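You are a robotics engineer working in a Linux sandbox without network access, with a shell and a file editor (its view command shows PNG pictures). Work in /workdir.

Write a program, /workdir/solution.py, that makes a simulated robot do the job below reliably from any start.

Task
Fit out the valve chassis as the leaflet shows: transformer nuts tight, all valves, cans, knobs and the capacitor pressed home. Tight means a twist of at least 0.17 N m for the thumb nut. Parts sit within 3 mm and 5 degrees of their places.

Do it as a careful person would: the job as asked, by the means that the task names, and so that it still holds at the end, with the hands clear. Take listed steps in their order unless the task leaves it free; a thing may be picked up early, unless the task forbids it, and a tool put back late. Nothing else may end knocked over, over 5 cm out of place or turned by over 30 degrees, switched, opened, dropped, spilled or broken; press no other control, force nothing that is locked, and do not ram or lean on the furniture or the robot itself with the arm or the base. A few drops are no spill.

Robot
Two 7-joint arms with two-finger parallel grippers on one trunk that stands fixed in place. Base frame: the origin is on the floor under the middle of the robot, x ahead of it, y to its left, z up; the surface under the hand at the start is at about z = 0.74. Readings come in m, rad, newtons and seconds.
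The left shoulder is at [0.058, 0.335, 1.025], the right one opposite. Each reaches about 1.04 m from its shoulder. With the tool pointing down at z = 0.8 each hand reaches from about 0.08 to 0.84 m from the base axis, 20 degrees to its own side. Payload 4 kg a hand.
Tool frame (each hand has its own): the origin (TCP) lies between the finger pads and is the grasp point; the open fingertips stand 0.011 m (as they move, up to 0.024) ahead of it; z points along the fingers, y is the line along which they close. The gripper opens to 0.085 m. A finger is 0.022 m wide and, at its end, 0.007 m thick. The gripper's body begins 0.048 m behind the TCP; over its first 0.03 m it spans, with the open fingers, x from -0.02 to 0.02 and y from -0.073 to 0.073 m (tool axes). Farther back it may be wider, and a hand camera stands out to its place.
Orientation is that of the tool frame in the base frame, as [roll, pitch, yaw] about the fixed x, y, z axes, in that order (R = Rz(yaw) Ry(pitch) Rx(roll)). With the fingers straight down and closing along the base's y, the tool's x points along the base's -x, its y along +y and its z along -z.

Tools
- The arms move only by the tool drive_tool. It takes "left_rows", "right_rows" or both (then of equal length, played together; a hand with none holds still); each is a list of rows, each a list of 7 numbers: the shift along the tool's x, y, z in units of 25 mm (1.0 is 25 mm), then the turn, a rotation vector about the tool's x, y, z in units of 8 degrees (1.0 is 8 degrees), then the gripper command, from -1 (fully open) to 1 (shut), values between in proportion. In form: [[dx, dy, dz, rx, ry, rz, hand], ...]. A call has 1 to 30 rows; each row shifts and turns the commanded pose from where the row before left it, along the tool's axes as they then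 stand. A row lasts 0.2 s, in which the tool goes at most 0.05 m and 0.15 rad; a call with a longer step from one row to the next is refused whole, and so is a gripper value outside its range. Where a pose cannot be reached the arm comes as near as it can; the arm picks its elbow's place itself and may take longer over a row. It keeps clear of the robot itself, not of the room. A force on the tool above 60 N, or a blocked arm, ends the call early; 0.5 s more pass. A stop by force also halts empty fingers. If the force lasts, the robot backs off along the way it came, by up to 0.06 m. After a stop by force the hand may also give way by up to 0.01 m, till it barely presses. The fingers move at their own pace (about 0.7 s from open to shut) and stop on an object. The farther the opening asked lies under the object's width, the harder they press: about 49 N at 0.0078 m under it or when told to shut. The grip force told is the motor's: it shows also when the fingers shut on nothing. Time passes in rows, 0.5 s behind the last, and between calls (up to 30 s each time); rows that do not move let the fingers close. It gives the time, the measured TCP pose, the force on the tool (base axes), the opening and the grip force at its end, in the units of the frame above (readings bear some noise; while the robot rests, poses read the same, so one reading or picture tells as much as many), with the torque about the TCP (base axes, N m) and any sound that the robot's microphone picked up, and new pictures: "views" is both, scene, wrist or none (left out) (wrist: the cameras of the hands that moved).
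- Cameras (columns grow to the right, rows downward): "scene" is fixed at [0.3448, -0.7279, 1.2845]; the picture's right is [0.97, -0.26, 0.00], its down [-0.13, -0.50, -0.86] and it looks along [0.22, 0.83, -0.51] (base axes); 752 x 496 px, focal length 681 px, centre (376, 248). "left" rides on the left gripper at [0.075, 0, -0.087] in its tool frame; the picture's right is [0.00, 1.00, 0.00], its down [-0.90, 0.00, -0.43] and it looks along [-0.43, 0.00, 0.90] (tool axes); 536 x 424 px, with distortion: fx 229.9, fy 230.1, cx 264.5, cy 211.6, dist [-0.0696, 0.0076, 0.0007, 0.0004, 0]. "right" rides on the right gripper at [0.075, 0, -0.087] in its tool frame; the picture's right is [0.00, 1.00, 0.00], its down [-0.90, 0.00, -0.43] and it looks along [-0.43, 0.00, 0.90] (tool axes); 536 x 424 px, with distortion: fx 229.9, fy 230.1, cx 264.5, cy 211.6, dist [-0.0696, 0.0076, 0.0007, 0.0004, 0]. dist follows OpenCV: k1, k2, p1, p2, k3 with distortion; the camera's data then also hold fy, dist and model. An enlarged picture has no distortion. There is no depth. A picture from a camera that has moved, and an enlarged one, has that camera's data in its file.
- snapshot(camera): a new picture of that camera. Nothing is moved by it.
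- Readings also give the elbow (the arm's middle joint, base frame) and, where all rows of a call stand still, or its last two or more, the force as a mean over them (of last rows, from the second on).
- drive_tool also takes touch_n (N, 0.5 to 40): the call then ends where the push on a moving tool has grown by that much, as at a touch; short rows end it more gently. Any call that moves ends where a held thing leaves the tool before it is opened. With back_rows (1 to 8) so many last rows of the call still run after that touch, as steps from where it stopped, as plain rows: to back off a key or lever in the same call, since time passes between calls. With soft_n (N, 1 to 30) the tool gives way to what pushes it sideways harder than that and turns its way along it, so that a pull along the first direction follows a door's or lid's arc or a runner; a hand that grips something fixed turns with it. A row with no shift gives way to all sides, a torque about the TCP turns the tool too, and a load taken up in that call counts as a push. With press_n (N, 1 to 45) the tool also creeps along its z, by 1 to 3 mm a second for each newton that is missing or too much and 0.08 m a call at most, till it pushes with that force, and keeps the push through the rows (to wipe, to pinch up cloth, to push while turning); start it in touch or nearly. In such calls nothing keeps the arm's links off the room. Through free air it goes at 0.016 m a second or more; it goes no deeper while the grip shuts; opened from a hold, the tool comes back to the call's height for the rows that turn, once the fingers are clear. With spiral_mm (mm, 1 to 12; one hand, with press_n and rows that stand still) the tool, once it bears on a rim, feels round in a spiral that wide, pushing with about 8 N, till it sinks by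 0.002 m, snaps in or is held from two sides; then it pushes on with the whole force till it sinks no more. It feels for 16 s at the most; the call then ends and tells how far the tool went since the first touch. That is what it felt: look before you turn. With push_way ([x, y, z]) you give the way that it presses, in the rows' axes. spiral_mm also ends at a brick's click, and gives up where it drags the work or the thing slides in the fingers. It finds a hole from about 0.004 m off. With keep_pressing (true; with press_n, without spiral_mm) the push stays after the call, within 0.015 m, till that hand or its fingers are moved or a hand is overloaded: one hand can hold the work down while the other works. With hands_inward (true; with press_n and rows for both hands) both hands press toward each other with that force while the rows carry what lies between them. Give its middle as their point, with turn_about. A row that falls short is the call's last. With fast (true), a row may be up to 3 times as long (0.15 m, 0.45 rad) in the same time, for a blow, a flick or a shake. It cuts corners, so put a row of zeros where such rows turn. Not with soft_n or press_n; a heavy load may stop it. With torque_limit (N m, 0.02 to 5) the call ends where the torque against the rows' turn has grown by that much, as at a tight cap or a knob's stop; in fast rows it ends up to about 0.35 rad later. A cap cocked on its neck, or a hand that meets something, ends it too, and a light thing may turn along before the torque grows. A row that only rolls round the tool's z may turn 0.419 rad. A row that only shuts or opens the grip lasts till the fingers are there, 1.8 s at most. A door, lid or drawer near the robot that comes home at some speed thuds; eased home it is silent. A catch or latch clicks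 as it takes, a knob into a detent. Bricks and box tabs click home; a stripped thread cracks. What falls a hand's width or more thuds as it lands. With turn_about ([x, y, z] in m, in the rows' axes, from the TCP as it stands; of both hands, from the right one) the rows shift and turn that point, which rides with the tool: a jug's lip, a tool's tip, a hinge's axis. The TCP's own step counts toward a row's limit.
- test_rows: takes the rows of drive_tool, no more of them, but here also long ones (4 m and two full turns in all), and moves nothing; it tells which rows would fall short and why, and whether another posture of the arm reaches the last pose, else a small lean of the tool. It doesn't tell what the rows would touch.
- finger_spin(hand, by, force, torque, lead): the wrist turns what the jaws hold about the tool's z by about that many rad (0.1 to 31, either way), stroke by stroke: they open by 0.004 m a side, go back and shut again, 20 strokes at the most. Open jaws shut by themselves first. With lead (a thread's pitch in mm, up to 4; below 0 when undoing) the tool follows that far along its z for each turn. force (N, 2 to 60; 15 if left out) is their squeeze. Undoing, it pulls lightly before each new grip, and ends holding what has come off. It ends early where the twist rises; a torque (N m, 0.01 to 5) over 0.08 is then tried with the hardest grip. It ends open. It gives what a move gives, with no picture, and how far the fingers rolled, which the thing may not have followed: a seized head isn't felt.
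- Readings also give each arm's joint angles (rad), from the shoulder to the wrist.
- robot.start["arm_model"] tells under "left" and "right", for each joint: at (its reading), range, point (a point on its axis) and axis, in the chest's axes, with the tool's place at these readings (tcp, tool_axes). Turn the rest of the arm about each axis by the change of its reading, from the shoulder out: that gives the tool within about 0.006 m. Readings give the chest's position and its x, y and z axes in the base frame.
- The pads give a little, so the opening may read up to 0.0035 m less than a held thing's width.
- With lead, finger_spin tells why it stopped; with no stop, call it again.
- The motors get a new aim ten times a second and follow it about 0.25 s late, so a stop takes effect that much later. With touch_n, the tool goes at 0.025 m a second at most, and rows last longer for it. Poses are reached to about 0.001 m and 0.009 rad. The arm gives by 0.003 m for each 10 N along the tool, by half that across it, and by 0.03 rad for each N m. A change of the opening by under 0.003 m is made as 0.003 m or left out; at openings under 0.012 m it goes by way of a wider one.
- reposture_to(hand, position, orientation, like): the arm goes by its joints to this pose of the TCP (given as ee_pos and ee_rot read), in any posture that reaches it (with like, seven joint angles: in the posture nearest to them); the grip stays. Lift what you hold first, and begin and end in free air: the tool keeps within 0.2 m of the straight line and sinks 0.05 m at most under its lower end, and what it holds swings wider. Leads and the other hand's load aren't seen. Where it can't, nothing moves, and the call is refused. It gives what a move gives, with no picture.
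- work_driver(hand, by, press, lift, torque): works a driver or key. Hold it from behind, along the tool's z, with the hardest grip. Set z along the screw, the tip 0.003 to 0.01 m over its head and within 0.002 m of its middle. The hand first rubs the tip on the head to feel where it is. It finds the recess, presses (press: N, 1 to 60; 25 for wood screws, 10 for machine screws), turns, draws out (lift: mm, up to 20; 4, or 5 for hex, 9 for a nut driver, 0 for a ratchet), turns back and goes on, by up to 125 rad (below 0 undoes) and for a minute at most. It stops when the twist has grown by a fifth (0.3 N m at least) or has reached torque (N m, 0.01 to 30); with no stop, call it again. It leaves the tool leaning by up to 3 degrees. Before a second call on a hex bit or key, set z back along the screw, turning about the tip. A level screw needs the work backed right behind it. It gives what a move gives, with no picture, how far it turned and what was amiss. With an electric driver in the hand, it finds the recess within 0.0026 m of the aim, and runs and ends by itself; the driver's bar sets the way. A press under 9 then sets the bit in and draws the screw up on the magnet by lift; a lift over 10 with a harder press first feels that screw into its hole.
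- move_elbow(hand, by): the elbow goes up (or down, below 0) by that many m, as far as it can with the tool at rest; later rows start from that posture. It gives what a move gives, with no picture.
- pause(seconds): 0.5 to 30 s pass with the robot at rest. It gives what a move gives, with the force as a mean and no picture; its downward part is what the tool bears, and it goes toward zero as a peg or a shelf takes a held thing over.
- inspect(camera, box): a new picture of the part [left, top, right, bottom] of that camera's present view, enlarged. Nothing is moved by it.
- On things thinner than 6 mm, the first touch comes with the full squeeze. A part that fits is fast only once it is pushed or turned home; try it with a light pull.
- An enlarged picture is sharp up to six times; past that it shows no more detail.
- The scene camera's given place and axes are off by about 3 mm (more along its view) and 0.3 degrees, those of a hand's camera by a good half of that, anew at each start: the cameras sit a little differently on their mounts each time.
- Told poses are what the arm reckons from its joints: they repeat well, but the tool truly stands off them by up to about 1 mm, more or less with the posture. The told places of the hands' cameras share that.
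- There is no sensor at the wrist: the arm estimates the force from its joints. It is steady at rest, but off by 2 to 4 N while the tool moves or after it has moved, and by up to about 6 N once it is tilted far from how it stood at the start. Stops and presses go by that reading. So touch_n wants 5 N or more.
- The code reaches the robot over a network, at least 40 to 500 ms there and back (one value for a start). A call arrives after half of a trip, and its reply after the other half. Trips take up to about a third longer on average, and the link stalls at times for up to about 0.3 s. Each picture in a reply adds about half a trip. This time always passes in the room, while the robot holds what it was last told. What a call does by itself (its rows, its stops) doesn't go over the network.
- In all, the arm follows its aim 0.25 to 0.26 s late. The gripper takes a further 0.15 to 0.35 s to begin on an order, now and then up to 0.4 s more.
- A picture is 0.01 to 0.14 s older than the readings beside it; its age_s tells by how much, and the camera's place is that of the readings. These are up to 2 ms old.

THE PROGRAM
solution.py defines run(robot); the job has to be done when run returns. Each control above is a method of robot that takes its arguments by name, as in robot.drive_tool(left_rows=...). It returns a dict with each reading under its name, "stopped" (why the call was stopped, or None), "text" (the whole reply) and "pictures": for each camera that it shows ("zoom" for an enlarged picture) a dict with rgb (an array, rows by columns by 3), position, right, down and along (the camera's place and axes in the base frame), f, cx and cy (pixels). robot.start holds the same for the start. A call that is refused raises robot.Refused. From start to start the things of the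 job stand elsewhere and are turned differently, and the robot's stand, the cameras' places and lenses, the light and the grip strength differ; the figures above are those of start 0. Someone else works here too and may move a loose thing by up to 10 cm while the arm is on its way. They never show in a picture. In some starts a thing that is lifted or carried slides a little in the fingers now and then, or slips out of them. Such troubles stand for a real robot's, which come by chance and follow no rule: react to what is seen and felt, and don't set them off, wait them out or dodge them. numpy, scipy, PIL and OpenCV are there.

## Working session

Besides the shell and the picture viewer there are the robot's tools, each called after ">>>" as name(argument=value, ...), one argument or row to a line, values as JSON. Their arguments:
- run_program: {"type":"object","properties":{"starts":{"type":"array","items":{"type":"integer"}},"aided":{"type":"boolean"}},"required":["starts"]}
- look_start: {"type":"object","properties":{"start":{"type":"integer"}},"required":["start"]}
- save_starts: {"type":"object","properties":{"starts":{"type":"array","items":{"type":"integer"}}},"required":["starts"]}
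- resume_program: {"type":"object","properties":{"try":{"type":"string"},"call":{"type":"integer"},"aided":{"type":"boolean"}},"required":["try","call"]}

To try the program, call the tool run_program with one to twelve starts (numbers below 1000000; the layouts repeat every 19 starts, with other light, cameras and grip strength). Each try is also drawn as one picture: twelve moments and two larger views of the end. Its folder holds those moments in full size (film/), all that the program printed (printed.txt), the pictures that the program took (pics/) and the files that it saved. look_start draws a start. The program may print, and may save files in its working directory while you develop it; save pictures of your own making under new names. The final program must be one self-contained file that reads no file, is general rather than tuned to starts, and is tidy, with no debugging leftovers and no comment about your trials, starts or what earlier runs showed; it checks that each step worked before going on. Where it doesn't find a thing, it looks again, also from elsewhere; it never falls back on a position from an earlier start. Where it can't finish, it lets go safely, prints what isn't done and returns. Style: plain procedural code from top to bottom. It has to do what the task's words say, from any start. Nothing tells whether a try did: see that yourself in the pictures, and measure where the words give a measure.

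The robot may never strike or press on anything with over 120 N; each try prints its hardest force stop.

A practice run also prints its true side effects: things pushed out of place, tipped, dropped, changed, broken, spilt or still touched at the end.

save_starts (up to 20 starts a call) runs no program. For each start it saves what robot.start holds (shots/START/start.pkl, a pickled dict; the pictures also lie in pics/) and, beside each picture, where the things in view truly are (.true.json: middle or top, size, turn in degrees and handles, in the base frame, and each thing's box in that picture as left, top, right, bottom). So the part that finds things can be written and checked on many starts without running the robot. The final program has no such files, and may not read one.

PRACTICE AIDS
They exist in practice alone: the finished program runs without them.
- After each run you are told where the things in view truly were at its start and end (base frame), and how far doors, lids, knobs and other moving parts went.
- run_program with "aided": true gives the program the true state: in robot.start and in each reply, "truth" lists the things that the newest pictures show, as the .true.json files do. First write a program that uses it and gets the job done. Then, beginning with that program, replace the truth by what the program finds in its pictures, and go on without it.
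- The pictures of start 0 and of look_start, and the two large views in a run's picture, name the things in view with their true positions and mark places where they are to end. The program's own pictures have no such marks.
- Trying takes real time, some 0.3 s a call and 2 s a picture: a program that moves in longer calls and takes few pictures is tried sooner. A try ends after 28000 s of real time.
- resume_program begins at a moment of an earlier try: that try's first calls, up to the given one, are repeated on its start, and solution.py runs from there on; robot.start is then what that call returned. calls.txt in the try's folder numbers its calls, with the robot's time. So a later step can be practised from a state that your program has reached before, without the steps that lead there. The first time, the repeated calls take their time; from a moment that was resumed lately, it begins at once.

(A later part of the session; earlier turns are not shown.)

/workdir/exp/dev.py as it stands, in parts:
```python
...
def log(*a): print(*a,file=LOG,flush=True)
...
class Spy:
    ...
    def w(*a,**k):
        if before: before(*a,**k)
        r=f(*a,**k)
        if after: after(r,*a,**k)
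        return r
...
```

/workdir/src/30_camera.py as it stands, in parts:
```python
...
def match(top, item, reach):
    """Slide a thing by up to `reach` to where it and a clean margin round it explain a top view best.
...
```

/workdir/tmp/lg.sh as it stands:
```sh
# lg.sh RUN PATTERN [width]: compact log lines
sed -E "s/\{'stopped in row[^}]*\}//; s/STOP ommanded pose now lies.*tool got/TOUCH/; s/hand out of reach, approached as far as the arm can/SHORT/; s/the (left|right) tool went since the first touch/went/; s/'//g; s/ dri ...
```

```bash
cd /workdir && bash tmp/lg.sh 023_start95 '.' 210 | sed -n '/=== STEP 3/,/TROUBLE/p' | grep -v PIC | head -110
```

```text
=== STEP 3 capacitor call 89 real 1951
90 546.8 look_at_end>travel 7 L [.7107 .2596 .9016] F[-.4, 1.8, 1.7] w.0452 g.1 
 before capacitor [.6865 .3306 .7555] ax[.31 .95 0.] fit .92
 after capacitor [.6872 .3311 .7555] ax[.32 .95 0.] fit .92
92 549.5 travel 7 L [.6926 .346 .8309] F[-.5, 1.9, 2.1] w.0452 g.0 
 before capacitor [.6893 .3373 .7555] ax[-.32 -.95 -0.] fit .92
 after capacitor [.6881 .3348 .7555] ax[-.32 -.95 -0.] fit .92
94 551.1 pick 1 L [.6907 .3427 .8004] F[-1.3, 2.0, 1.0] w.0452 g.0 
95 553.4 feel_toward 8 {touch_n: 10} L [.6907 .3432 .7653] F[.0, 1.0, 2.2] w.0452 g.1 
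96 555.2 close_on>set_grip 1 L [.6907 .3433 .7657] F[.0, 1.1, 2.4] w.0308 g44.9 
 picked left cost 1.0 way .0 aside False hold capacitor [.0085 -0. .0097] ax[1. -0. 0.] fit -1.00 recv capacitor [-0. 0. .0302] ax[0. 0. -1.] fit -1.00
97 557.2 lift 6 {touch_n: 9} L [.6915 .343 .7913] F[-1.2, 3.1, -.9] w.0308 g45.3 
98 561.8 hand_over>travel 17 L [.6097 .3136 .8206] F[.6, .7, -1.3] w.0308 g44.9 R [.6074 .2435 .8744] F[.6, .5, 1.7] w.0604 g.0 
99 564.5 hand_over>feel_toward 10 {touch_n: 10} R [.611 .279 .8423] F[.5, -.7, 2.1] w.0604 g.1 
100 566.0 hand_over>close_on>set_grip 1 R [.611 .2788 .8415] F[.2, -.6, 2.4] w.0308 g44.7 
101 567.3 hand_over>let_go>set_grip 1 L [.6098 .3136 .8206] F[-.3, .4, -.2] w.0511 g.1 
102 568.5 hand_over 2 L [.6103 .3574 .8633] F[.1, -.1, 1.3] w.0511 g.1 
103 572.7 travel 16 L [.4393 .4615 .9801] F[-1.0, 1.7, 1.7] w.0511 g.0 R [.382 .1106 .9124] F[.3, -.8, -.8] w.0308 g44.7 
105 574.0 approach 1 R [.3806 .1103 .9123] F[.4, -1.8, -1.1] w.0308 g45.0 
 home [.3805 .1105 .8504] chassis [.5003 .1136 .74] -24.65
106 575.0 lower 1 R [.3808 .1106 .8684] F[-.1, .6, -1.1] w.0304 g44.5 
107 576.7 lower 7 {touch_n: 6} R [.3805 .1106 .8572] F[.9, -1.3, -.9] w.0304 g45.1 TOUCH 
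108 578.4 press>push 5 {press_n: 29.766000000000002} R [.3795 .1095 .8539] F[.4, -.7, 27.2] w.0304 g44.5 
109 579.6 withdraw 2 R [.3795 .1095 .8617] F[.1, -.1, -.7] w.0304 g44.6 
110 58.6 lower 1 R [.3823 .112 .8694] F[.7, .5, -.9] w.0304 g44.7 
111 582.3 lower 7 {touch_n: 6} R [.3826 .1124 .858] F[1.7, -.8, .4] w.0304 g44.9 TOUCH 
112 584.0 press>push 5 {press_n: 29.634} R [.3815 .1113 .8576] F[-.3, -2.4, 29.9] w.0304 g44.8 
113 585.0 withdraw 2 R [.3828 .1121 .8657] F[.8, -.7, .2] w.0304 g44.6 
114 586.0 lower 1 R [.3785 .11 .8695] F[1.2, .6, -.8] w.0304 g44.5 
115 587.6 lower 7 {touch_n: 6} R [.3783 .1083 .8575] F[1.6, -.7, -.3] w.0304 g44.9 TOUCH 
116 589.3 press>push 5 {press_n: 29.634} R [.3794 .1091 .8572] F[1.8, .2, 27.9] w.0304 g44.0 
117 59.4 withdraw 2 R [.3788 .1083 .8644] F[.6, -2.1, -1.0] w.0304 g44.8 
118 591.3 lower 1 R [.3826 .1102 .8689] F[-.5, -.7, -.3] w.0304 g45.3 
119 593.0 lower 7 {touch_n: 6} R [.3825 .1103 .8572] F[-.1, -.4, -.3] w.0304 g45.1 TOUCH 
120 594.7 press>push 5 {press_n: 29.766000000000002} R [.382 .1105 .8569] F[.0, -.2, 28.9] w.0304 g45.2 
121 595.8 withdraw 2 R [.3821 .1102 .8652] F[.6, .1, -.3] w.0304 g44.8 
122 596.7 lower 1 R [.3783 .1106 .8692] F[.4, 2.0, -1.3] w.0304 g44.4 
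123 598.4 lower 7 {touch_n: 6} R [.379 .1104 .8568] F[-.3, 1.0, 1.4] w.0304 g44.3 TOUCH 
124 60.0 press>push 5 {press_n: 29.238} R [.3791 .1101 .8567] F[.7, -.6, 27.7] w.0304 g45.2 
125 601.2 withdraw 2 R [.3782 .1107 .8641] F[1.4, -.8, -1.0] w.0304 g44.7 
126 602.0 lower 1 R [.3817 .1086 .8699] F[1.3, .0, -1.1] w.0304 g44.2 
127 603.8 lower 7 {touch_n: 6} R [.3813 .108 .857] F[.2, -1.1, .9] w.0304 g44.6 TOUCH 
128 605.5 press>push 5 {press_n: 29.436000000000003} R [.3803 .1078 .8571] F[-1.8, -4.2, 3.3] w.0304 g45.0 
129 606.5 withdraw 2 R [.3819 .1087 .8662] F[.1, .4, -.5] w.0304 g44.8 
130 607.4 lower 1 R [.3796 .1116 .8687] F[.4, -1.0, -1.6] w.0304 g44.9 
131 609.2 lower 7 {touch_n: 6} R [.3803 .1127 .8563] F[1.1, -.3, .9] w.0304 g44.8 TOUCH 
132 61.9 press>push 5 {press_n: 29.567999999999998} R [.3802 .1121 .8562] F[3.5, .0, 29.5] w.0304 g45.1 
133 612.0 withdraw 2 R [.3791 .112 .8645] F[.7, .6, .2] w.0304 g45.0 
134 612.9 lower 1 R [.3835 .1147 .8684] F[-.1, -1.3, -1.7] w.0304 g44.9 
135 614.7 lower 7 {touch_n: 6} R [.3836 .1146 .8563] F[1.6, 1.0, -1.1] w.0304 g44.2 TOUCH 
136 616.4 press>push 5 {press_n: 29.172000000000004} R [.3834 .1135 .8535] F[2.6, .8, 27.2] w.0304 g44.5 
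137 617.5 withdraw 2 R [.3828 .1132 .8617] F[.2, -.2, -.1] w.0304 g44.6 
138 618.3 lower 1 R [.3783 .107 .8696] F[.4, .1, .2] w.0304 g44.8 
139 62.0 lower 7 {touch_n: 6} R [.378 .1071 .8569] F[.6, -.9, 1.3] w.0304 g44.8 TOUCH 
140 621.7 press>push 5 {press_n: 29.567999999999998} R [.377 .1065 .8567] F[.7, -1.9, 29.5] w.0304 g45.0 
141 622.8 withdraw 2 R [.3776 .1071 .8655] F[2.0, -.8, -2.1] w.0304 g44.9 
142 623.7 lower 1 R [.385 .1159 .8681] F[-.3, .8, -1.7] w.0304 g45.6 
143 625.5 lower 7 {touch_n: 6} R [.3845 .1158 .8552] F[.9, .4, -1.3] w.0304 g45.0 TOUCH 
144 627.2 press>push 5 {press_n: 29.700000000000003} R [.3841 .1149 .8531] F[.4, -.8, 26.0] w.0304 g45.3 
145 628.4 withdraw 2 R [.3841 .1141 .8597] F[.9, -.5, -1.1] w.0304 g44.7 
146 629.3 lower 1 R [.3765 .1061 .8688] F[.8, -.9, -.5] w.0304 g44.8 
147 631.0 lower 7 {touch_n: 6} R [.3773 .1067 .8566] F[.5, .1, .1] w.0304 g45.3 TOUCH 
148 632.7 press>push 5 {press_n: 29.898} R [.3763 .1054 .8569] F[.9, .5, 28.3] w.0304 g44.1 
149 633.9 withdraw 2 R [.3763 .1058 .8641] F[.8, -1.2, -1.6] w.0304 g44.7 
150 634.8 lower 1 R [.3803 .1103 .8681] F[1.2, -.9, -1.7] w.0304 g45.0 
151 636.6 lower 7 {touch_n: 6} R [.3804 .1104 .8561] F[.8, .0, -.6] w.0304 g44.6 TOUCH 
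152 638.3 press>push 5 {press_n: 29.436000000000003} R [.3798 .1104 .856] F[1.0, .8, 28.3] w.0304 g45.2 
153 639.4 withdraw 2 R [.3805 .1105 .864] F[-.1, .3, -1.0] w.0304 g44.4 
154 64.3 lower 1 R [.3822 .1115 .8695] F[.2, -1.0, .4] w.0304 g45.0 
155 642.2 lower 7 {touch_n: 6} R [.3824 .1125 .8551] F[1.5, -.7, .5] w.0304 g44.8 TOUCH 
156 643.9 press>push 5 {press_n: 29.567999999999998} R [.3821 .1122 .8551] F[2.4, .4, 29.7] w.0304 g44.6 
157 645.0 withdraw 2 R [.3824 .1122 .8634] F[1.3, -.1, -1.1] w.0304 g45.0 
158 645.8 lower 1 R [.3784 .1087 .8696] F[1.3, -.1, -.1] w.0304 g44.9 
159 647.6 lower 7 {touch_n: 6} R [.3784 .1087 .8563] F[.1, 1.2, .9] w.0304 g45.0 TOUCH 
160 649.3 press>push 5 {press_n: 29.700000000000003} R [.3783 .1083 .8562] F[.6, .7, 29.3] w.0304 g44.7 
161 65.4 withdraw 2 R [.3788 .1093 .8654] F[-.2, -.6, -1.1] w.0304 g44.7 
162 651.3 lower 1 R [.3819 .1099 .8682] F[.4, -.4, -.9] w.0304 g44.5 
163 653.1 lower 7 {touch_n: 6} R [.3828 .1111 .8558] F[.8, .2, -.2] w.0304 g44.9 TOUCH 
164 654.8 press>push 5 {press_n: 29.634} R [.3816 .1104 .8558] F[.1, 2.1, 3.4] w.0304 g44.4 
165 655.9 withdraw 2 R [.3825 .1097 .8648] F[.6, -1.0, -.8] w.0304 g44.9 
166 656.8 lower 1 R [.3793 .1115 .8697] F[1.0, -.2, -2.3] w.0304 g45.2 
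167 658.5 lower 7 {touch_n: 6} R [.3788 .111 .8559] F[1.0, .0, .0] w.0304 g44.7 TOUCH 
168 66.2 press>push 5 {press_n: 29.502000000000002} R [.3789 .1102 .8558] F[.6, -.9, 3.0] w.0304 g44.4 
169 661.3 withdraw 2 R [.3786 .1116 .8652] F[1.2, -.3, -1.5] w.0304 g44.7 
170 662.1 lower 1 R [.3808 .1076 .8681] F[1.9, .1, -.8] w.0304 g45.1 
171 663.9 lower 7 {touch_n: 6} R [.3814 .1082 .8563] F[.8, .3, -1.5] w.0304 g44.7 TOUCH 
172 665.7 press>push 5 {press_n: 29.502000000000002} R [.3802 .1078 .8561] F[.2, -.8, 28.4] w.0304 g44.9 
173 666.8 withdraw 2 R [.3813 .1071 .8626] F[.9, -1.3, -1.1] w.0304 g45.3 
174 667.6 lower 1 R [.3796 .1132 .8695] F[1.6, -.3, -1.1] w.0304 g44.6 
175 669.4 lower 7 {touch_n: 6} R [.3799 .1134 .8555] F[1.0, -.8, .1] w.0304 g45.0 TOUCH 
176 671.1 press>push 5 {press_n: 29.700000000000003} R [.3796 .1125 .8557] F[1.3, -1.5, 29.4] w.0304 g45.3 
177 672.2 withdraw 2 R [.3798 .1132 .8648] F[1.6, -1.1, -1.3] w.0304 g45.5 
178 673.1 lower 1 R [.3831 .1146 .869] F[1.4, .1, -1.4] w.0304 g44.4 
179 675.0 lower 7 {touch_n: 6} R [.3839 .1145 .854] F[1.6, .0, 1.5] w.0304 g45.1 TOUCH 
180 676.6 press>push 5 {press_n: 29.766000000000002} R [.384 .1148 .8536] F[3.2, .8, 29.0] w.0304 g44.9 
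181 678.5 press_harder>let_go>set_grip 1 R [.384 .1148 .8536] F[.9, -.4, 1.6] w.0391 g.0 
182 679.8 press_harder>withdraw 3 R [.383 .1148 .8872] F[-1.3, -.1, .0] w.0391 g.0 
183 681.3 press_harder>set_grip 1 R [.3832 .1149 .8873] F[-1.3, .0, .3] w.0 g34.3 
184 682.2 press_harder>lower 1 R [.383 .1129 .8905] F[-.2, -.5, .1] w.0 g33.7 
185 684.3 press_harder>lower 6 {touch_n: 6} R [.3836 .1126 .87] F[.6, -1.6, -.2] w.0 g34.0 TOUCH 
186 688.2 press_harder>press>push 15 {press_n: 45} R [.3727 .1019 .8502] F[-11.0, -15.6, 54.0] w.0 g34.9 
!!! TROUBLE the capacitor does not snap in
=== STEP 3 capacitor call 214 real 2526
215 742.0 look_at_end>travel 10 L [.4268 -.114 .8846] F[-1.5, 1.0, .0] w.0452 g.0 R [.4389 -.4599 .9799] F[.0, -1.0, -.4] w.0608 g.2 {stops so far: 1, the hardest at 60 N}
 before capacitor [.377 -.0726 .7555] ax[-.81 .59 0.] fit .90
 after capacitor [.3771 -.072 .7555] ax[-.81 .59 0.] fit .90
217 744.1 travel 3 L [.3649 -.0635 .8305] F[-.8, 1.0, .6] w.0452 g.1 {stops so far: 1, the hardest at 60 N}
 before capacitor [.3719 -.0682 .7555] ax[.81 -.59 -0.] fit .90
 after capacitor [.3741 -.0697 .7555] ax[.8 -.6 -0.] fit .90
219 746.4 pick 1 L [.3679 -.0646 .8015] F[-1.2, 1.0, -.5] w.0452 g.1 {stops so far: 1, the hardest at 60 N}
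```

```bash
cd /workdir && sed -i 's/s\/0\\\.(\[0-9\])\/.\\1\/g/s\/([^0-9])0\\.([0-9])\/\\1.\\2\/g/; s/s\/\\{.stopped in row\[^}\]\*\\}\/\/;/s\/\\{.stopped in row[^}]*\\}\/\/; s\/\\{.stops so far[^}]*\\}\/\/;/' tmp/lg.sh; cat tmp/lg.sh; bash tmp/lg.sh 023_start95 '.' 170 | sed -n '/=== STEP 3 capacitor call 214/,/=== STEP 4/p' | grep -E 'picked|home|press|STEP'; echo; bash tmp/lg.sh 023_start105 '.' 170 | sed -n '/=== STEP 3/,/=== STEP 4/p' | grep -E 'picked|home|press|STEP|TOUCH'; echo;  bash tmp/lg.sh 023_start116 '.' 170 | sed -n '/=== STEP 3/,/=== STEP 4/p' | grep -vE 'PIC'
```

```text
# lg.sh RUN PATTERN [width]: compact log lines
sed -E "s/\{.stopped in row[^}]*\}//; s/\{.stops so far[^}]*\}//; s/STOP ommanded pose now lies.*tool got/TOUCH/; s/hand out of reach, approached as far as the arm can/SHORT/; s/the (left|right) tool went since the first touch/went/; s/'//g; s/ drive / /; s/  +/ /g; s/\[ /[/g; s/ \]/]/g; s/([^0-9])0\.([0-9])/\1.\2/g; s/press_home>|approach>|pick>//; s/ mount.*wall/ wall/" runs/$1/log.txt | grep -E "$2" | cut -c1-${3:-170}
=== STEP 3 capacitor call 214 real 2526
 picked left cost 1.1 way .0 aside False hold capacitor [.0085 -0. .0097] ax[1. 0. 0.] fit -1.00 recv capacitor [-0. 0. .0302] ax[0. 0. -1.] fit -1.00
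 home [.3793 .1096 .8498] chassis [.5004 .1139 .74] -24.72
235 778.7 press>push 5 {press_n: 29.898} R [.3788 .1083 .8541] F[.7, .1, 28.6] w.0308 g44.8 
239 784.7 press>push 5 {press_n: 29.37} R [.3798 .1097 .8542] F[-1.2, -2.3, 28.7] w.0308 g44.8 
243 790.3 press>push 5 {press_n: 29.766000000000002} R [.3775 .108 .8573] F[2.6, -.6, 28.7] w.0308 g44.7 
247 795.6 press>push 5 {press_n: 29.700000000000003} R [.3804 .1097 .8541] F[.5, 4.7, 25.0] w.0308 g45.0 
251 801.2 press>push 5 {press_n: 29.567999999999998} R [.3765 .1095 .857] F[1.1, -.5, 28.7] w.0308 g44.9 
255 806.7 press>push 5 {press_n: 29.567999999999998} R [.3785 .1068 .8568] F[-.1, -.9, 29.6] w.0308 g45.2 
259 812.9 press>push 5 {press_n: 29.634} R [.3787 .1097 .8537] F[1.9, -1.7, 28.5] w.0308 g44.6 
263 818.4 press>push 5 {press_n: 29.766000000000002} R [.3825 .1114 .8568] F[-.8, -3.9, 30.7] w.0308 g44.4 
267 824.0 press>push 5 {press_n: 29.700000000000003} R [.3761 .1051 .8567] F[-1.1, -2.7, 30.4] w.0308 g44.4 
271 830.2 press>push 5 {press_n: 29.964000000000002} R [.3821 .1145 .8565] F[-2.4, -1.4, 31.0] w.0308 g44.6 
275 835.6 press>push 5 {press_n: 29.502000000000002} R [.3742 .1041 .8564] F[-1.0, -1.6, 30.1] w.0308 g45.1 
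279 841.1 press>push 5 {press_n: 29.964000000000002} R [.3794 .1089 .8531] F[.4, 1.5, 26.1] w.0308 g45.5 
280 842.8 press_harder>let_go>set_grip 1 R [.3793 .1088 .8531] F[-.1, -.1, -.4] w.0391 g.1 
281 844.2 press_harder>withdraw 3 R [.3795 .1098 .8859] F[-.1, .1, -.2] w.0391 g.0 
282 845.7 press_harder>set_grip 1 R [.3795 .1096 .8856] F[-.2, .1, -.2] w.0 g32.2 
283 846.6 press_harder>lower 1 R [.3798 .1101 .8904] F[.0, .9, .4] w.0 g31.9 
284 848.3 press_harder>lower 6 {touch_n: 6} R [.3797 .1097 .8793] F[-.1, -.2, 1.1] w.0 g34.8 TOUCH 
285 852.0 press_harder>press>push 15 {press_n: 45} R [.3784 .1085 .876] F[-.5, .2, 48.2] w.0 g34.8 {heard: snap, stops so far: 1, the hardest at 60 N}
=== STEP 4 large valve call 286 real 3021

=== STEP 3 capacitor call 88 real 1862
 picked left cost 1.8 way .0 aside False hold capacitor [-.0085 -0. .0097] ax[-1. 0. 0.] fit -1.00 recv capacitor [-0. 0. .0302] ax[0. 0. -1.] fit -1.00
 home [.4384 .0012 .8525] chassis [.4678 .1185 .74] 49.46
107 580.5 lower 7 {touch_n: 6} R [.4379 .0022 .859] F[1.7, .6, .5] w.0307 g46.7 TOUCH 
108 582.2 press>push 5 {press_n: 30.822000000000003} R [.4371 .0015 .8558] F[.4, .7, 28.5] w.0307 g46.8 
111 585.8 lower 7 {touch_n: 6} R [.4409 .0025 .8591] F[2.4, -1.7, 1.9] w.0307 g47.2 TOUCH 
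112 587.4 press>push 5 {press_n: 31.152000000000005} R [.4393 .0023 .8592] F[-1.6, -2.6, 32.5] w.0307 g47.2 
115 591.0 lower 7 {touch_n: 6} R [.4366 -0. .8589] F[1.0, -.7, 1.0] w.0307 g46.8 TOUCH 
116 592.6 press>push 5 {press_n: 30.887999999999998} R [.4364 .0003 .8586] F[.5, -.5, 31.1] w.0307 g46.9 
119 596.4 lower 7 {touch_n: 6} R [.4401 .0001 .8591] F[1.6, -.9, 1.9] w.0307 g46.7 TOUCH 
120 598.0 press>push 5 {press_n: 30.822000000000003} R [.4389 -.0002 .8588] F[-1.4, -2.3, 32.6] w.0307 g46.9 
123 601.8 lower 7 {touch_n: 6} R [.4374 .0019 .8581] F[.8, .2, -.1] w.0307 g46.6 TOUCH 
124 603.4 press>push 5 {press_n: 30.756000000000004} R [.4364 .0009 .8555] F[1.3, .1, 29.9] w.0307 g47.1 
127 607.1 lower 7 {touch_n: 6} R [.4388 -.001 .8588] F[.5, -1.4, 1.9] w.0307 g47.0 TOUCH 
128 608.7 press>push 5 {press_n: 31.020000000000003} R [.4383 -.0009 .8586] F[1.2, -2.8, 32.9] w.0307 g46.6 
131 612.3 lower 7 {touch_n: 6} R [.4389 .0034 .8576] F[1.0, -.5, .6] w.0307 g47.1 TOUCH 
132 614.0 press>push 5 {press_n: 31.086000000000002} R [.4378 .0026 .855] F[1.8, -1.9, 28.1] w.0307 g47.0 
133 616.6 press>push 10 {press_n: 31.086000000000002} R [.4378 .0026 .8548] F[1.0, -2.7, 32.6] w.0307 g46.8 
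134 618.3 press_harder>let_go>set_grip 1 R [.4377 .0025 .8549] F[1.5, -.8, 1.5] w.0396 g.0 
135 619.7 press_harder>withdraw 3 R [.4381 .0034 .8903] F[.7, .0, .3] w.0396 g.1 
136 621.1 press_harder>set_grip 1 R [.4381 .0034 .8902] F[.7, .0, .4] w.0 g37.4 
137 622.0 press_harder>lower 1 R [.4395 .0037 .8905] F[.3, .5, .3] w.0 g38.1 
138 623.5 press_harder>lower 6 {touch_n: 6} R [.4396 .0041 .8799] F[-.1, .9, 1.4] w.0 g36.4 TOUCH 
139 627.2 press_harder>press>push 15 {press_n: 45} R [.4374 .0022 .8766] F[-1.2, -1.5, 47.9] w.0 g37.1 {heard: snap}
=== STEP 4 large valve call 140 real 2115

=== STEP 3 capacitor call 85 real 1861
86 520.3 look_at_end>travel 8 L [.59 .1312 .8609] F[-1.0, -.5, 1.1] w.0453 g.0 
 before capacitor [.7289 .1741 .7555] ax[.87 .5 0.] fit .91
 after capacitor [.7298 .1744 .7555] ax[.85 .52 0.] fit .91
88 524.8 travel 10 L [.7431 .1819 .8297] F[-1.2, -1.5, .5] w.0453 g.0 
 before capacitor [.7353 .1778 .7555] ax[-.85 -.52 -0.] fit .91
 after capacitor [.7352 .1776 .7555] ax[-.85 -.53 -0.] fit .91
90 526.9 pick 1 L [.7443 .1813 .8024] F[1.3, -2.4, -.4] w.0453 g.0 
91 529.1 feel_toward 8 {touch_n: 10} L [.7408 .1829 .7621] F[.4, -1.5, 1.7] w.0453 g.1 
92 530.9 close_on>set_grip 1 L [.7412 .1829 .7637] F[-.1, -1.7, 2.3] w.0303 g52.8 
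 picked left cost 4.7 way .0 aside False hold capacitor [-.0085 0. .0097] ax[-1. 0. 0.] fit -1.00 recv capacitor [-.0022 0. .0315] ax[.14 0. -.99] fit -1.00
93 532.8 lift 6 {touch_n: 9} L [.7412 .1834 .7877] F[-2.3, -1.8, -2.7] w.0303 g52.5 
94 536.7 hand_over>travel 14 L [.6103 -.1884 .822] F[-2.6, -2.6, -2.6] w.0303 g52.7 
95 539.8 hand_over>travel 8 R [.6084 -.2578 .8783] F[-1.6, -.3, 2.0] w.0603 g.1 
96 542.6 hand_over>feel_toward 11 {touch_n: 10} R [.6071 -.2224 .8428] F[.0, -1.0, -.3] w.0603 g.0 
97 544.3 hand_over>close_on>set_grip 1 R [.6072 -.2221 .8434] F[-1.4, .7, 1.4] w.0309 g52.8 
98 545.6 hand_over>let_go>set_grip 1 L [.6095 -.1884 .8221] F[-2.3, -2.5, -1.8] w.0507 g.0 
99 546.7 hand_over 2 L [.6095 -.1452 .8624] F[-1.8, -3.0, -3.2] w.0507 g.0 
100 551.2 travel 18 L [.4401 .4607 .9802] F[-1.4, -2.4, -.8] w.0507 g.1 
101 554.7 travel 13 R [.5347 .206 .9129] F[-.3, .3, -.1] w.0309 g52.4 
103 555.9 approach 1 R [.5328 .2069 .9135] F[-.3, .5, .1] w.0309 g53.0 
 home [.5325 .2064 .8514] chassis [.5884 .1002 .74] -90.01
104 556.8 lower 1 R [.5339 .2069 .8733] F[.4, -.5, 3.1] w.0309 g52.7 
105 558.6 lower 7 {touch_n: 6} R [.5321 .2059 .856] F[-.1, -.4, 1.4] w.0309 g52.8 TOUCH 
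106 560.3 press>push 5 {press_n: 34.848} R [.5307 .2045 .851] F[2.3, 1.6, 22.0] w.0309 g52.8 {heard: snap}
107 562.0 let_go>set_grip 1 R [.5307 .2045 .8509] F[-.8, -1.4, -.1] w.0393 g.0 
108 563.6 withdraw 4 R [.5308 .2042 .904] F[1.0, -.8, .5] w.0393 g.1 
=== STEP 4 large valve call 108 real 1967
```

```bash
cd /workdir && cat > tmp/presses.py <<'E'
import re,sys,glob
import numpy as np
only=sys.argv[2:] 
rows=[]
for d in sorted(glob.glob('/workdir/runs/0*')):
    n=d.split('/')[-1]
    if int(n[:3])<int(sys.argv[1]): continue
    try: L=open(d+'/log.txt').read().split('\n')
    except: continue
    cur=None
    for l in L:
        if l.startswith('=== STEP'): kind=' '.join(l.split()[3:]).split(' call')[0]; cur=None
        m=re.match(r'  home \[(.*?)\]',l)
        if m: home=np.array(m[1].split(),float); cur=[]; rows.append((n,kind,cur))
        if cur is not None and 'press_home' in l:
            m=re.search(r'[LR] \[(.*?)\] F\[(.*?)\] w(\S+) g(\S+)',l)
            if not m: continue
            p=np.array(m[1].split(),float); h=1000*(p[2]-home[2]); F=float(m[2].split(',')[2])
            if 'lower' in l and 'touch_n' in l: cur.append(('H' if 'harder' in l else '')+f't{h:.1f}'+('*' if 'snap' in l else ''))
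            elif 'push' in l: cur.append(('H' if 'harder' in l else '')+f'p{h:.1f}({F:.0f}/{float(m[4]):.0f})'+('*' if 'snap' in l else ''))
by={}
for n,k,c in rows:
    if c: by.setdefault(k,[]).append((n,c))
for k,v in by.items():
    ok=[c for n,c in v if len(c)<=2 and c[-1].endswith('*')]
    t=[float(c[0][1:].rstrip('*')) for c in ok]; p=[float(c[1][1:].split('(')[0]) for c in ok if len(c)==2]
    print(k,'first-press ok',len(ok),'of',len(v),'touch',np.round(np.percentile(t,[0,25,50,75,100]),1),'home',np.round(np.percentile(p,[0,25,50,75,100]),1) if p else '')
    for n,c in v:
        if c not in ok: print('   ',n,' '.join(c)[:260])
E
python3 tmp/presses.py 16
```

```text
knob first-press ok 38 of 38 touch [-0.3  0.8  0.9  2.1  8.6] home [-3.7 -0.7 -0.5 -0.4  1. ]
small valve first-press ok 57 of 60 touch [ 2.4  4.9  5.6  6.6 10. ] home [-4.4 -2.  -1.1 -0.3  3. ]
    016_start44 t6.0 p5.9(33/48) t5.9 p-0.5(31/48)*
    020_start73 t6.6 p6.5(29/49) t6.4 p6.4(29/49) t6.7 p-0.6(22/49)*
    021_start57 t7.9 p7.7(28/44) t7.7 p7.6(29/43) t7.5 p7.6(28/43) t7.6 p0.4(25/44)*
screening can first-press ok 45 of 60 touch [-2.1 -0.1  1.   2.1  7. ] home [-5.4 -2.6 -1.4 -0.5  0.6]
    016_start38 t52.8
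    020_start60 t0.2 p-0.6(30/60) Ht25.8 Hp25.2(2/50)*
    020_start73 t47.0
    021_start58 t60.5 t60.7 t60.6 t60.8 t60.7 t60.8 t60.5
    021_start58 t59.9 t60.0 t59.9 t59.9 t59.9 t59.9 t59.9
    021_start58 t59.8 t59.9 t59.8 t59.5 t59.7 t59.8 t59.8
    021_start58 t59.8 t59.8 t59.8 t60.0 t59.8 t59.9 t59.9
    021_start58 t59.9 t59.9 t60.2 t60.0 t59.9 t60.0 t59.8
    021_start58 t59.5 t59.8 t59.8 t59.8 t59.8 t59.9 t59.8
    022_start109 t45.5 t46.8 t0.6 p-1.1(34/62)*
    022_start110 t1.0 p-2.9(28/58) p-4.9(38/58)*
    023_start102 t-0.2 p-0.6(32/45) p-0.7(31/45) Ht25.7 Hp24.1(48/35)*
    023_start102 t-5.3 p-5.6(31/45) p-5.6(32/45) Ht27.8 Hp26.0(46/34)*
    023_start105 t46.2 t47.4 t7.0 p-0.3(23/48)*
    023_start96 t-2.0 p-2.5(32/52) p-3.4(35/52)*
coil can first-press ok 33 of 38 touch [-1.8 -0.1  0.7  1.5  5.9] home [-3.5 -1.8 -1.2 -0.7  0.4]
    016_start43 t0.1 p-0.1(9/63) t5.5 p5.5(9/63) t5.4 p5.4(9/62) t5.3 p5.2(9/62) t-0.3 p-0.4(9/63) t5.4 p5.4(10/62) t4.8 p-0.5(7/64) t2.8 t26.9 p25.0(32/53)*
    020_start73 t4.9 p0.6(22/49) t6.5 p6.3(27/49) t3.8 p0.1(23/49) t6.2 p5.5(27/48) t6.0 p5.7(28/49) t5.4 p5.0(28/49) t5.6 p4.9(26/49) t5.0 p4.7(27/49) t5.3 p5.0(26/49) t4.8 p4.4(26/49) t4.9 p4.5(26/48) t5.1 p4.4(26/48) t4.1 p3.5(27/49) t4.6 p4.3(26/49)
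    021_start62 t-0.6 p-1.2(28/55) p-2.4(1/55)*
    023_start102 t-0.5 p-0.8(30/44) p-0.9(32/45) t5.0 p4.6(30/45) t4.8 p4.9(30/45) t3.5 p-1.0(28/44) p-1.2(30/45) Ht27.9 Hp26.1(47/35)*
    023_start95 t1.0 p0.3(28/45) p-0.6(29/44)*
tall valve first-press ok 59 of 62 touch [1.1 4.4 5.3 6.2 9.3] home [-5.1 -2.4 -1.6 -0.7  2.6]
    016_start44 t4.1 p4.0(32/48) t4.0 p3.9(33/48) t4.4 p-3.0(30/48)*
    017_start56 t6.8 p6.8(34/66) t6.3 p-0.3(26/66)*
    020_start73 t7.3 p6.8(23/49) t7.1 p6.5(22/49) t6.8 p0.1(19/49)*
capacitor first-press ok 16 of 23 touch [1.5 4.1 4.9 5.8 7.9] home [-3.6 -2.2 -0.8  0.2  2.4]
    020_start61 t3.5 p0.2(26/54) t4.1 p3.8(31/54) t3.3 p0.1(25/54) t4.0 p3.7(30/54) t3.9 p-2.4(25/54)*
    021_start57 t3.5 p0.5(27/44) p-3.1(28/44)*
    021_start62 t4.7 p1.8(30/54) p-2.1(37/55)*
    023_start102 t4.1 p1.1(27/44) p-2.7(31/45)*
    023_start105 t6.5 p3.3(28/47) t6.6 p6.7(32/47) t6.4 p6.1(31/47) t6.6 p6.3(33/47) t5.6 p3.0(30/47) t6.3 p6.1(33/47) t5.1 p2.5(28/47) p2.3(33/47) Ht27.4 Hp24.1(48/37)*
    023_start95 t6.8 p3.5(27/44) t7.6 p7.2(30/45) t7.1 p6.8(28/44) t6.8 p6.5(29/45) t6.4 p6.3(28/45) t6.6 p6.7(30/45) t5.9 p5.8(30/45) t5.9 p3.1(27/44) t6.5 p6.3(30/45) t4.8 p2.7(26/45) t6.2 p6.5(28/44) t5.7 p5.6(28/45) t4.7 p4.7(30/45) t5.9 p5.8(29/45) t5.4 p5.4(30/44) t5.5 
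    023_start95 t7.0 p4.3(29/45) t7.4 p4.4(29/45) t7.6 p7.5(29/45) t7.6 p4.3(25/45) t7.5 p7.2(29/45) t7.5 p7.0(30/45) t6.3 p3.9(28/45) t7.4 p7.0(31/44) t6.9 p6.9(30/44) t6.9 p6.7(31/45) t6.8 p6.6(30/45) t6.0 p3.3(26/46) Ht29.5 Hp26.2(48/35)*
large valve first-press ok 21 of 27 touch [3.6 6.1 6.5 6.9 8.9] home [-3.  -0.9  0.   0.6  2.5]
    016_start43 t7.1 p4.5(9/62) t6.1 p6.1(9/63) t5.3 p4.4(10/63) t5.7 p5.6(10/63) t5.6 p4.3(8/62) t5.8 p5.8(9/62) t6.2 p4.0(11/63) t6.0 t29.1 p-0.2(1/0)
    020_start61 t5.8 p5.7(32/54) t6.1 p5.7(31/54) t5.7 p-1.0(28/54)*
    021_start64 t6.7 p6.7(38/51) t6.3 p6.2(34/51) t6.5 p6.6(36/50) t6.5 p6.4(35/51) t6.5 p6.4(36/51) t6.4 p6.3(35/51) t6.2 p6.3(36/50)
    021_start64 t6.5 p6.4(36/51) t6.0 p5.8(34/51) t6.4 p6.1(36/51) t6.2 p6.2(34/50) t6.1 p6.1(34/51) t6.2 p6.1(35/51) t5.6 p5.5(36/51)
    021_start64 t6.4 p6.3(36/51) t6.2 p5.4(32/51) t5.9 p6.2(36/50) t6.1 p5.9(36/50) t5.9 p6.0(36/51) t6.2 p6.1(36/50) t5.5 p5.5(37/51)
    021_start64 t6.2 p6.2(35/51) t5.7 p-0.2(34/51)*
```

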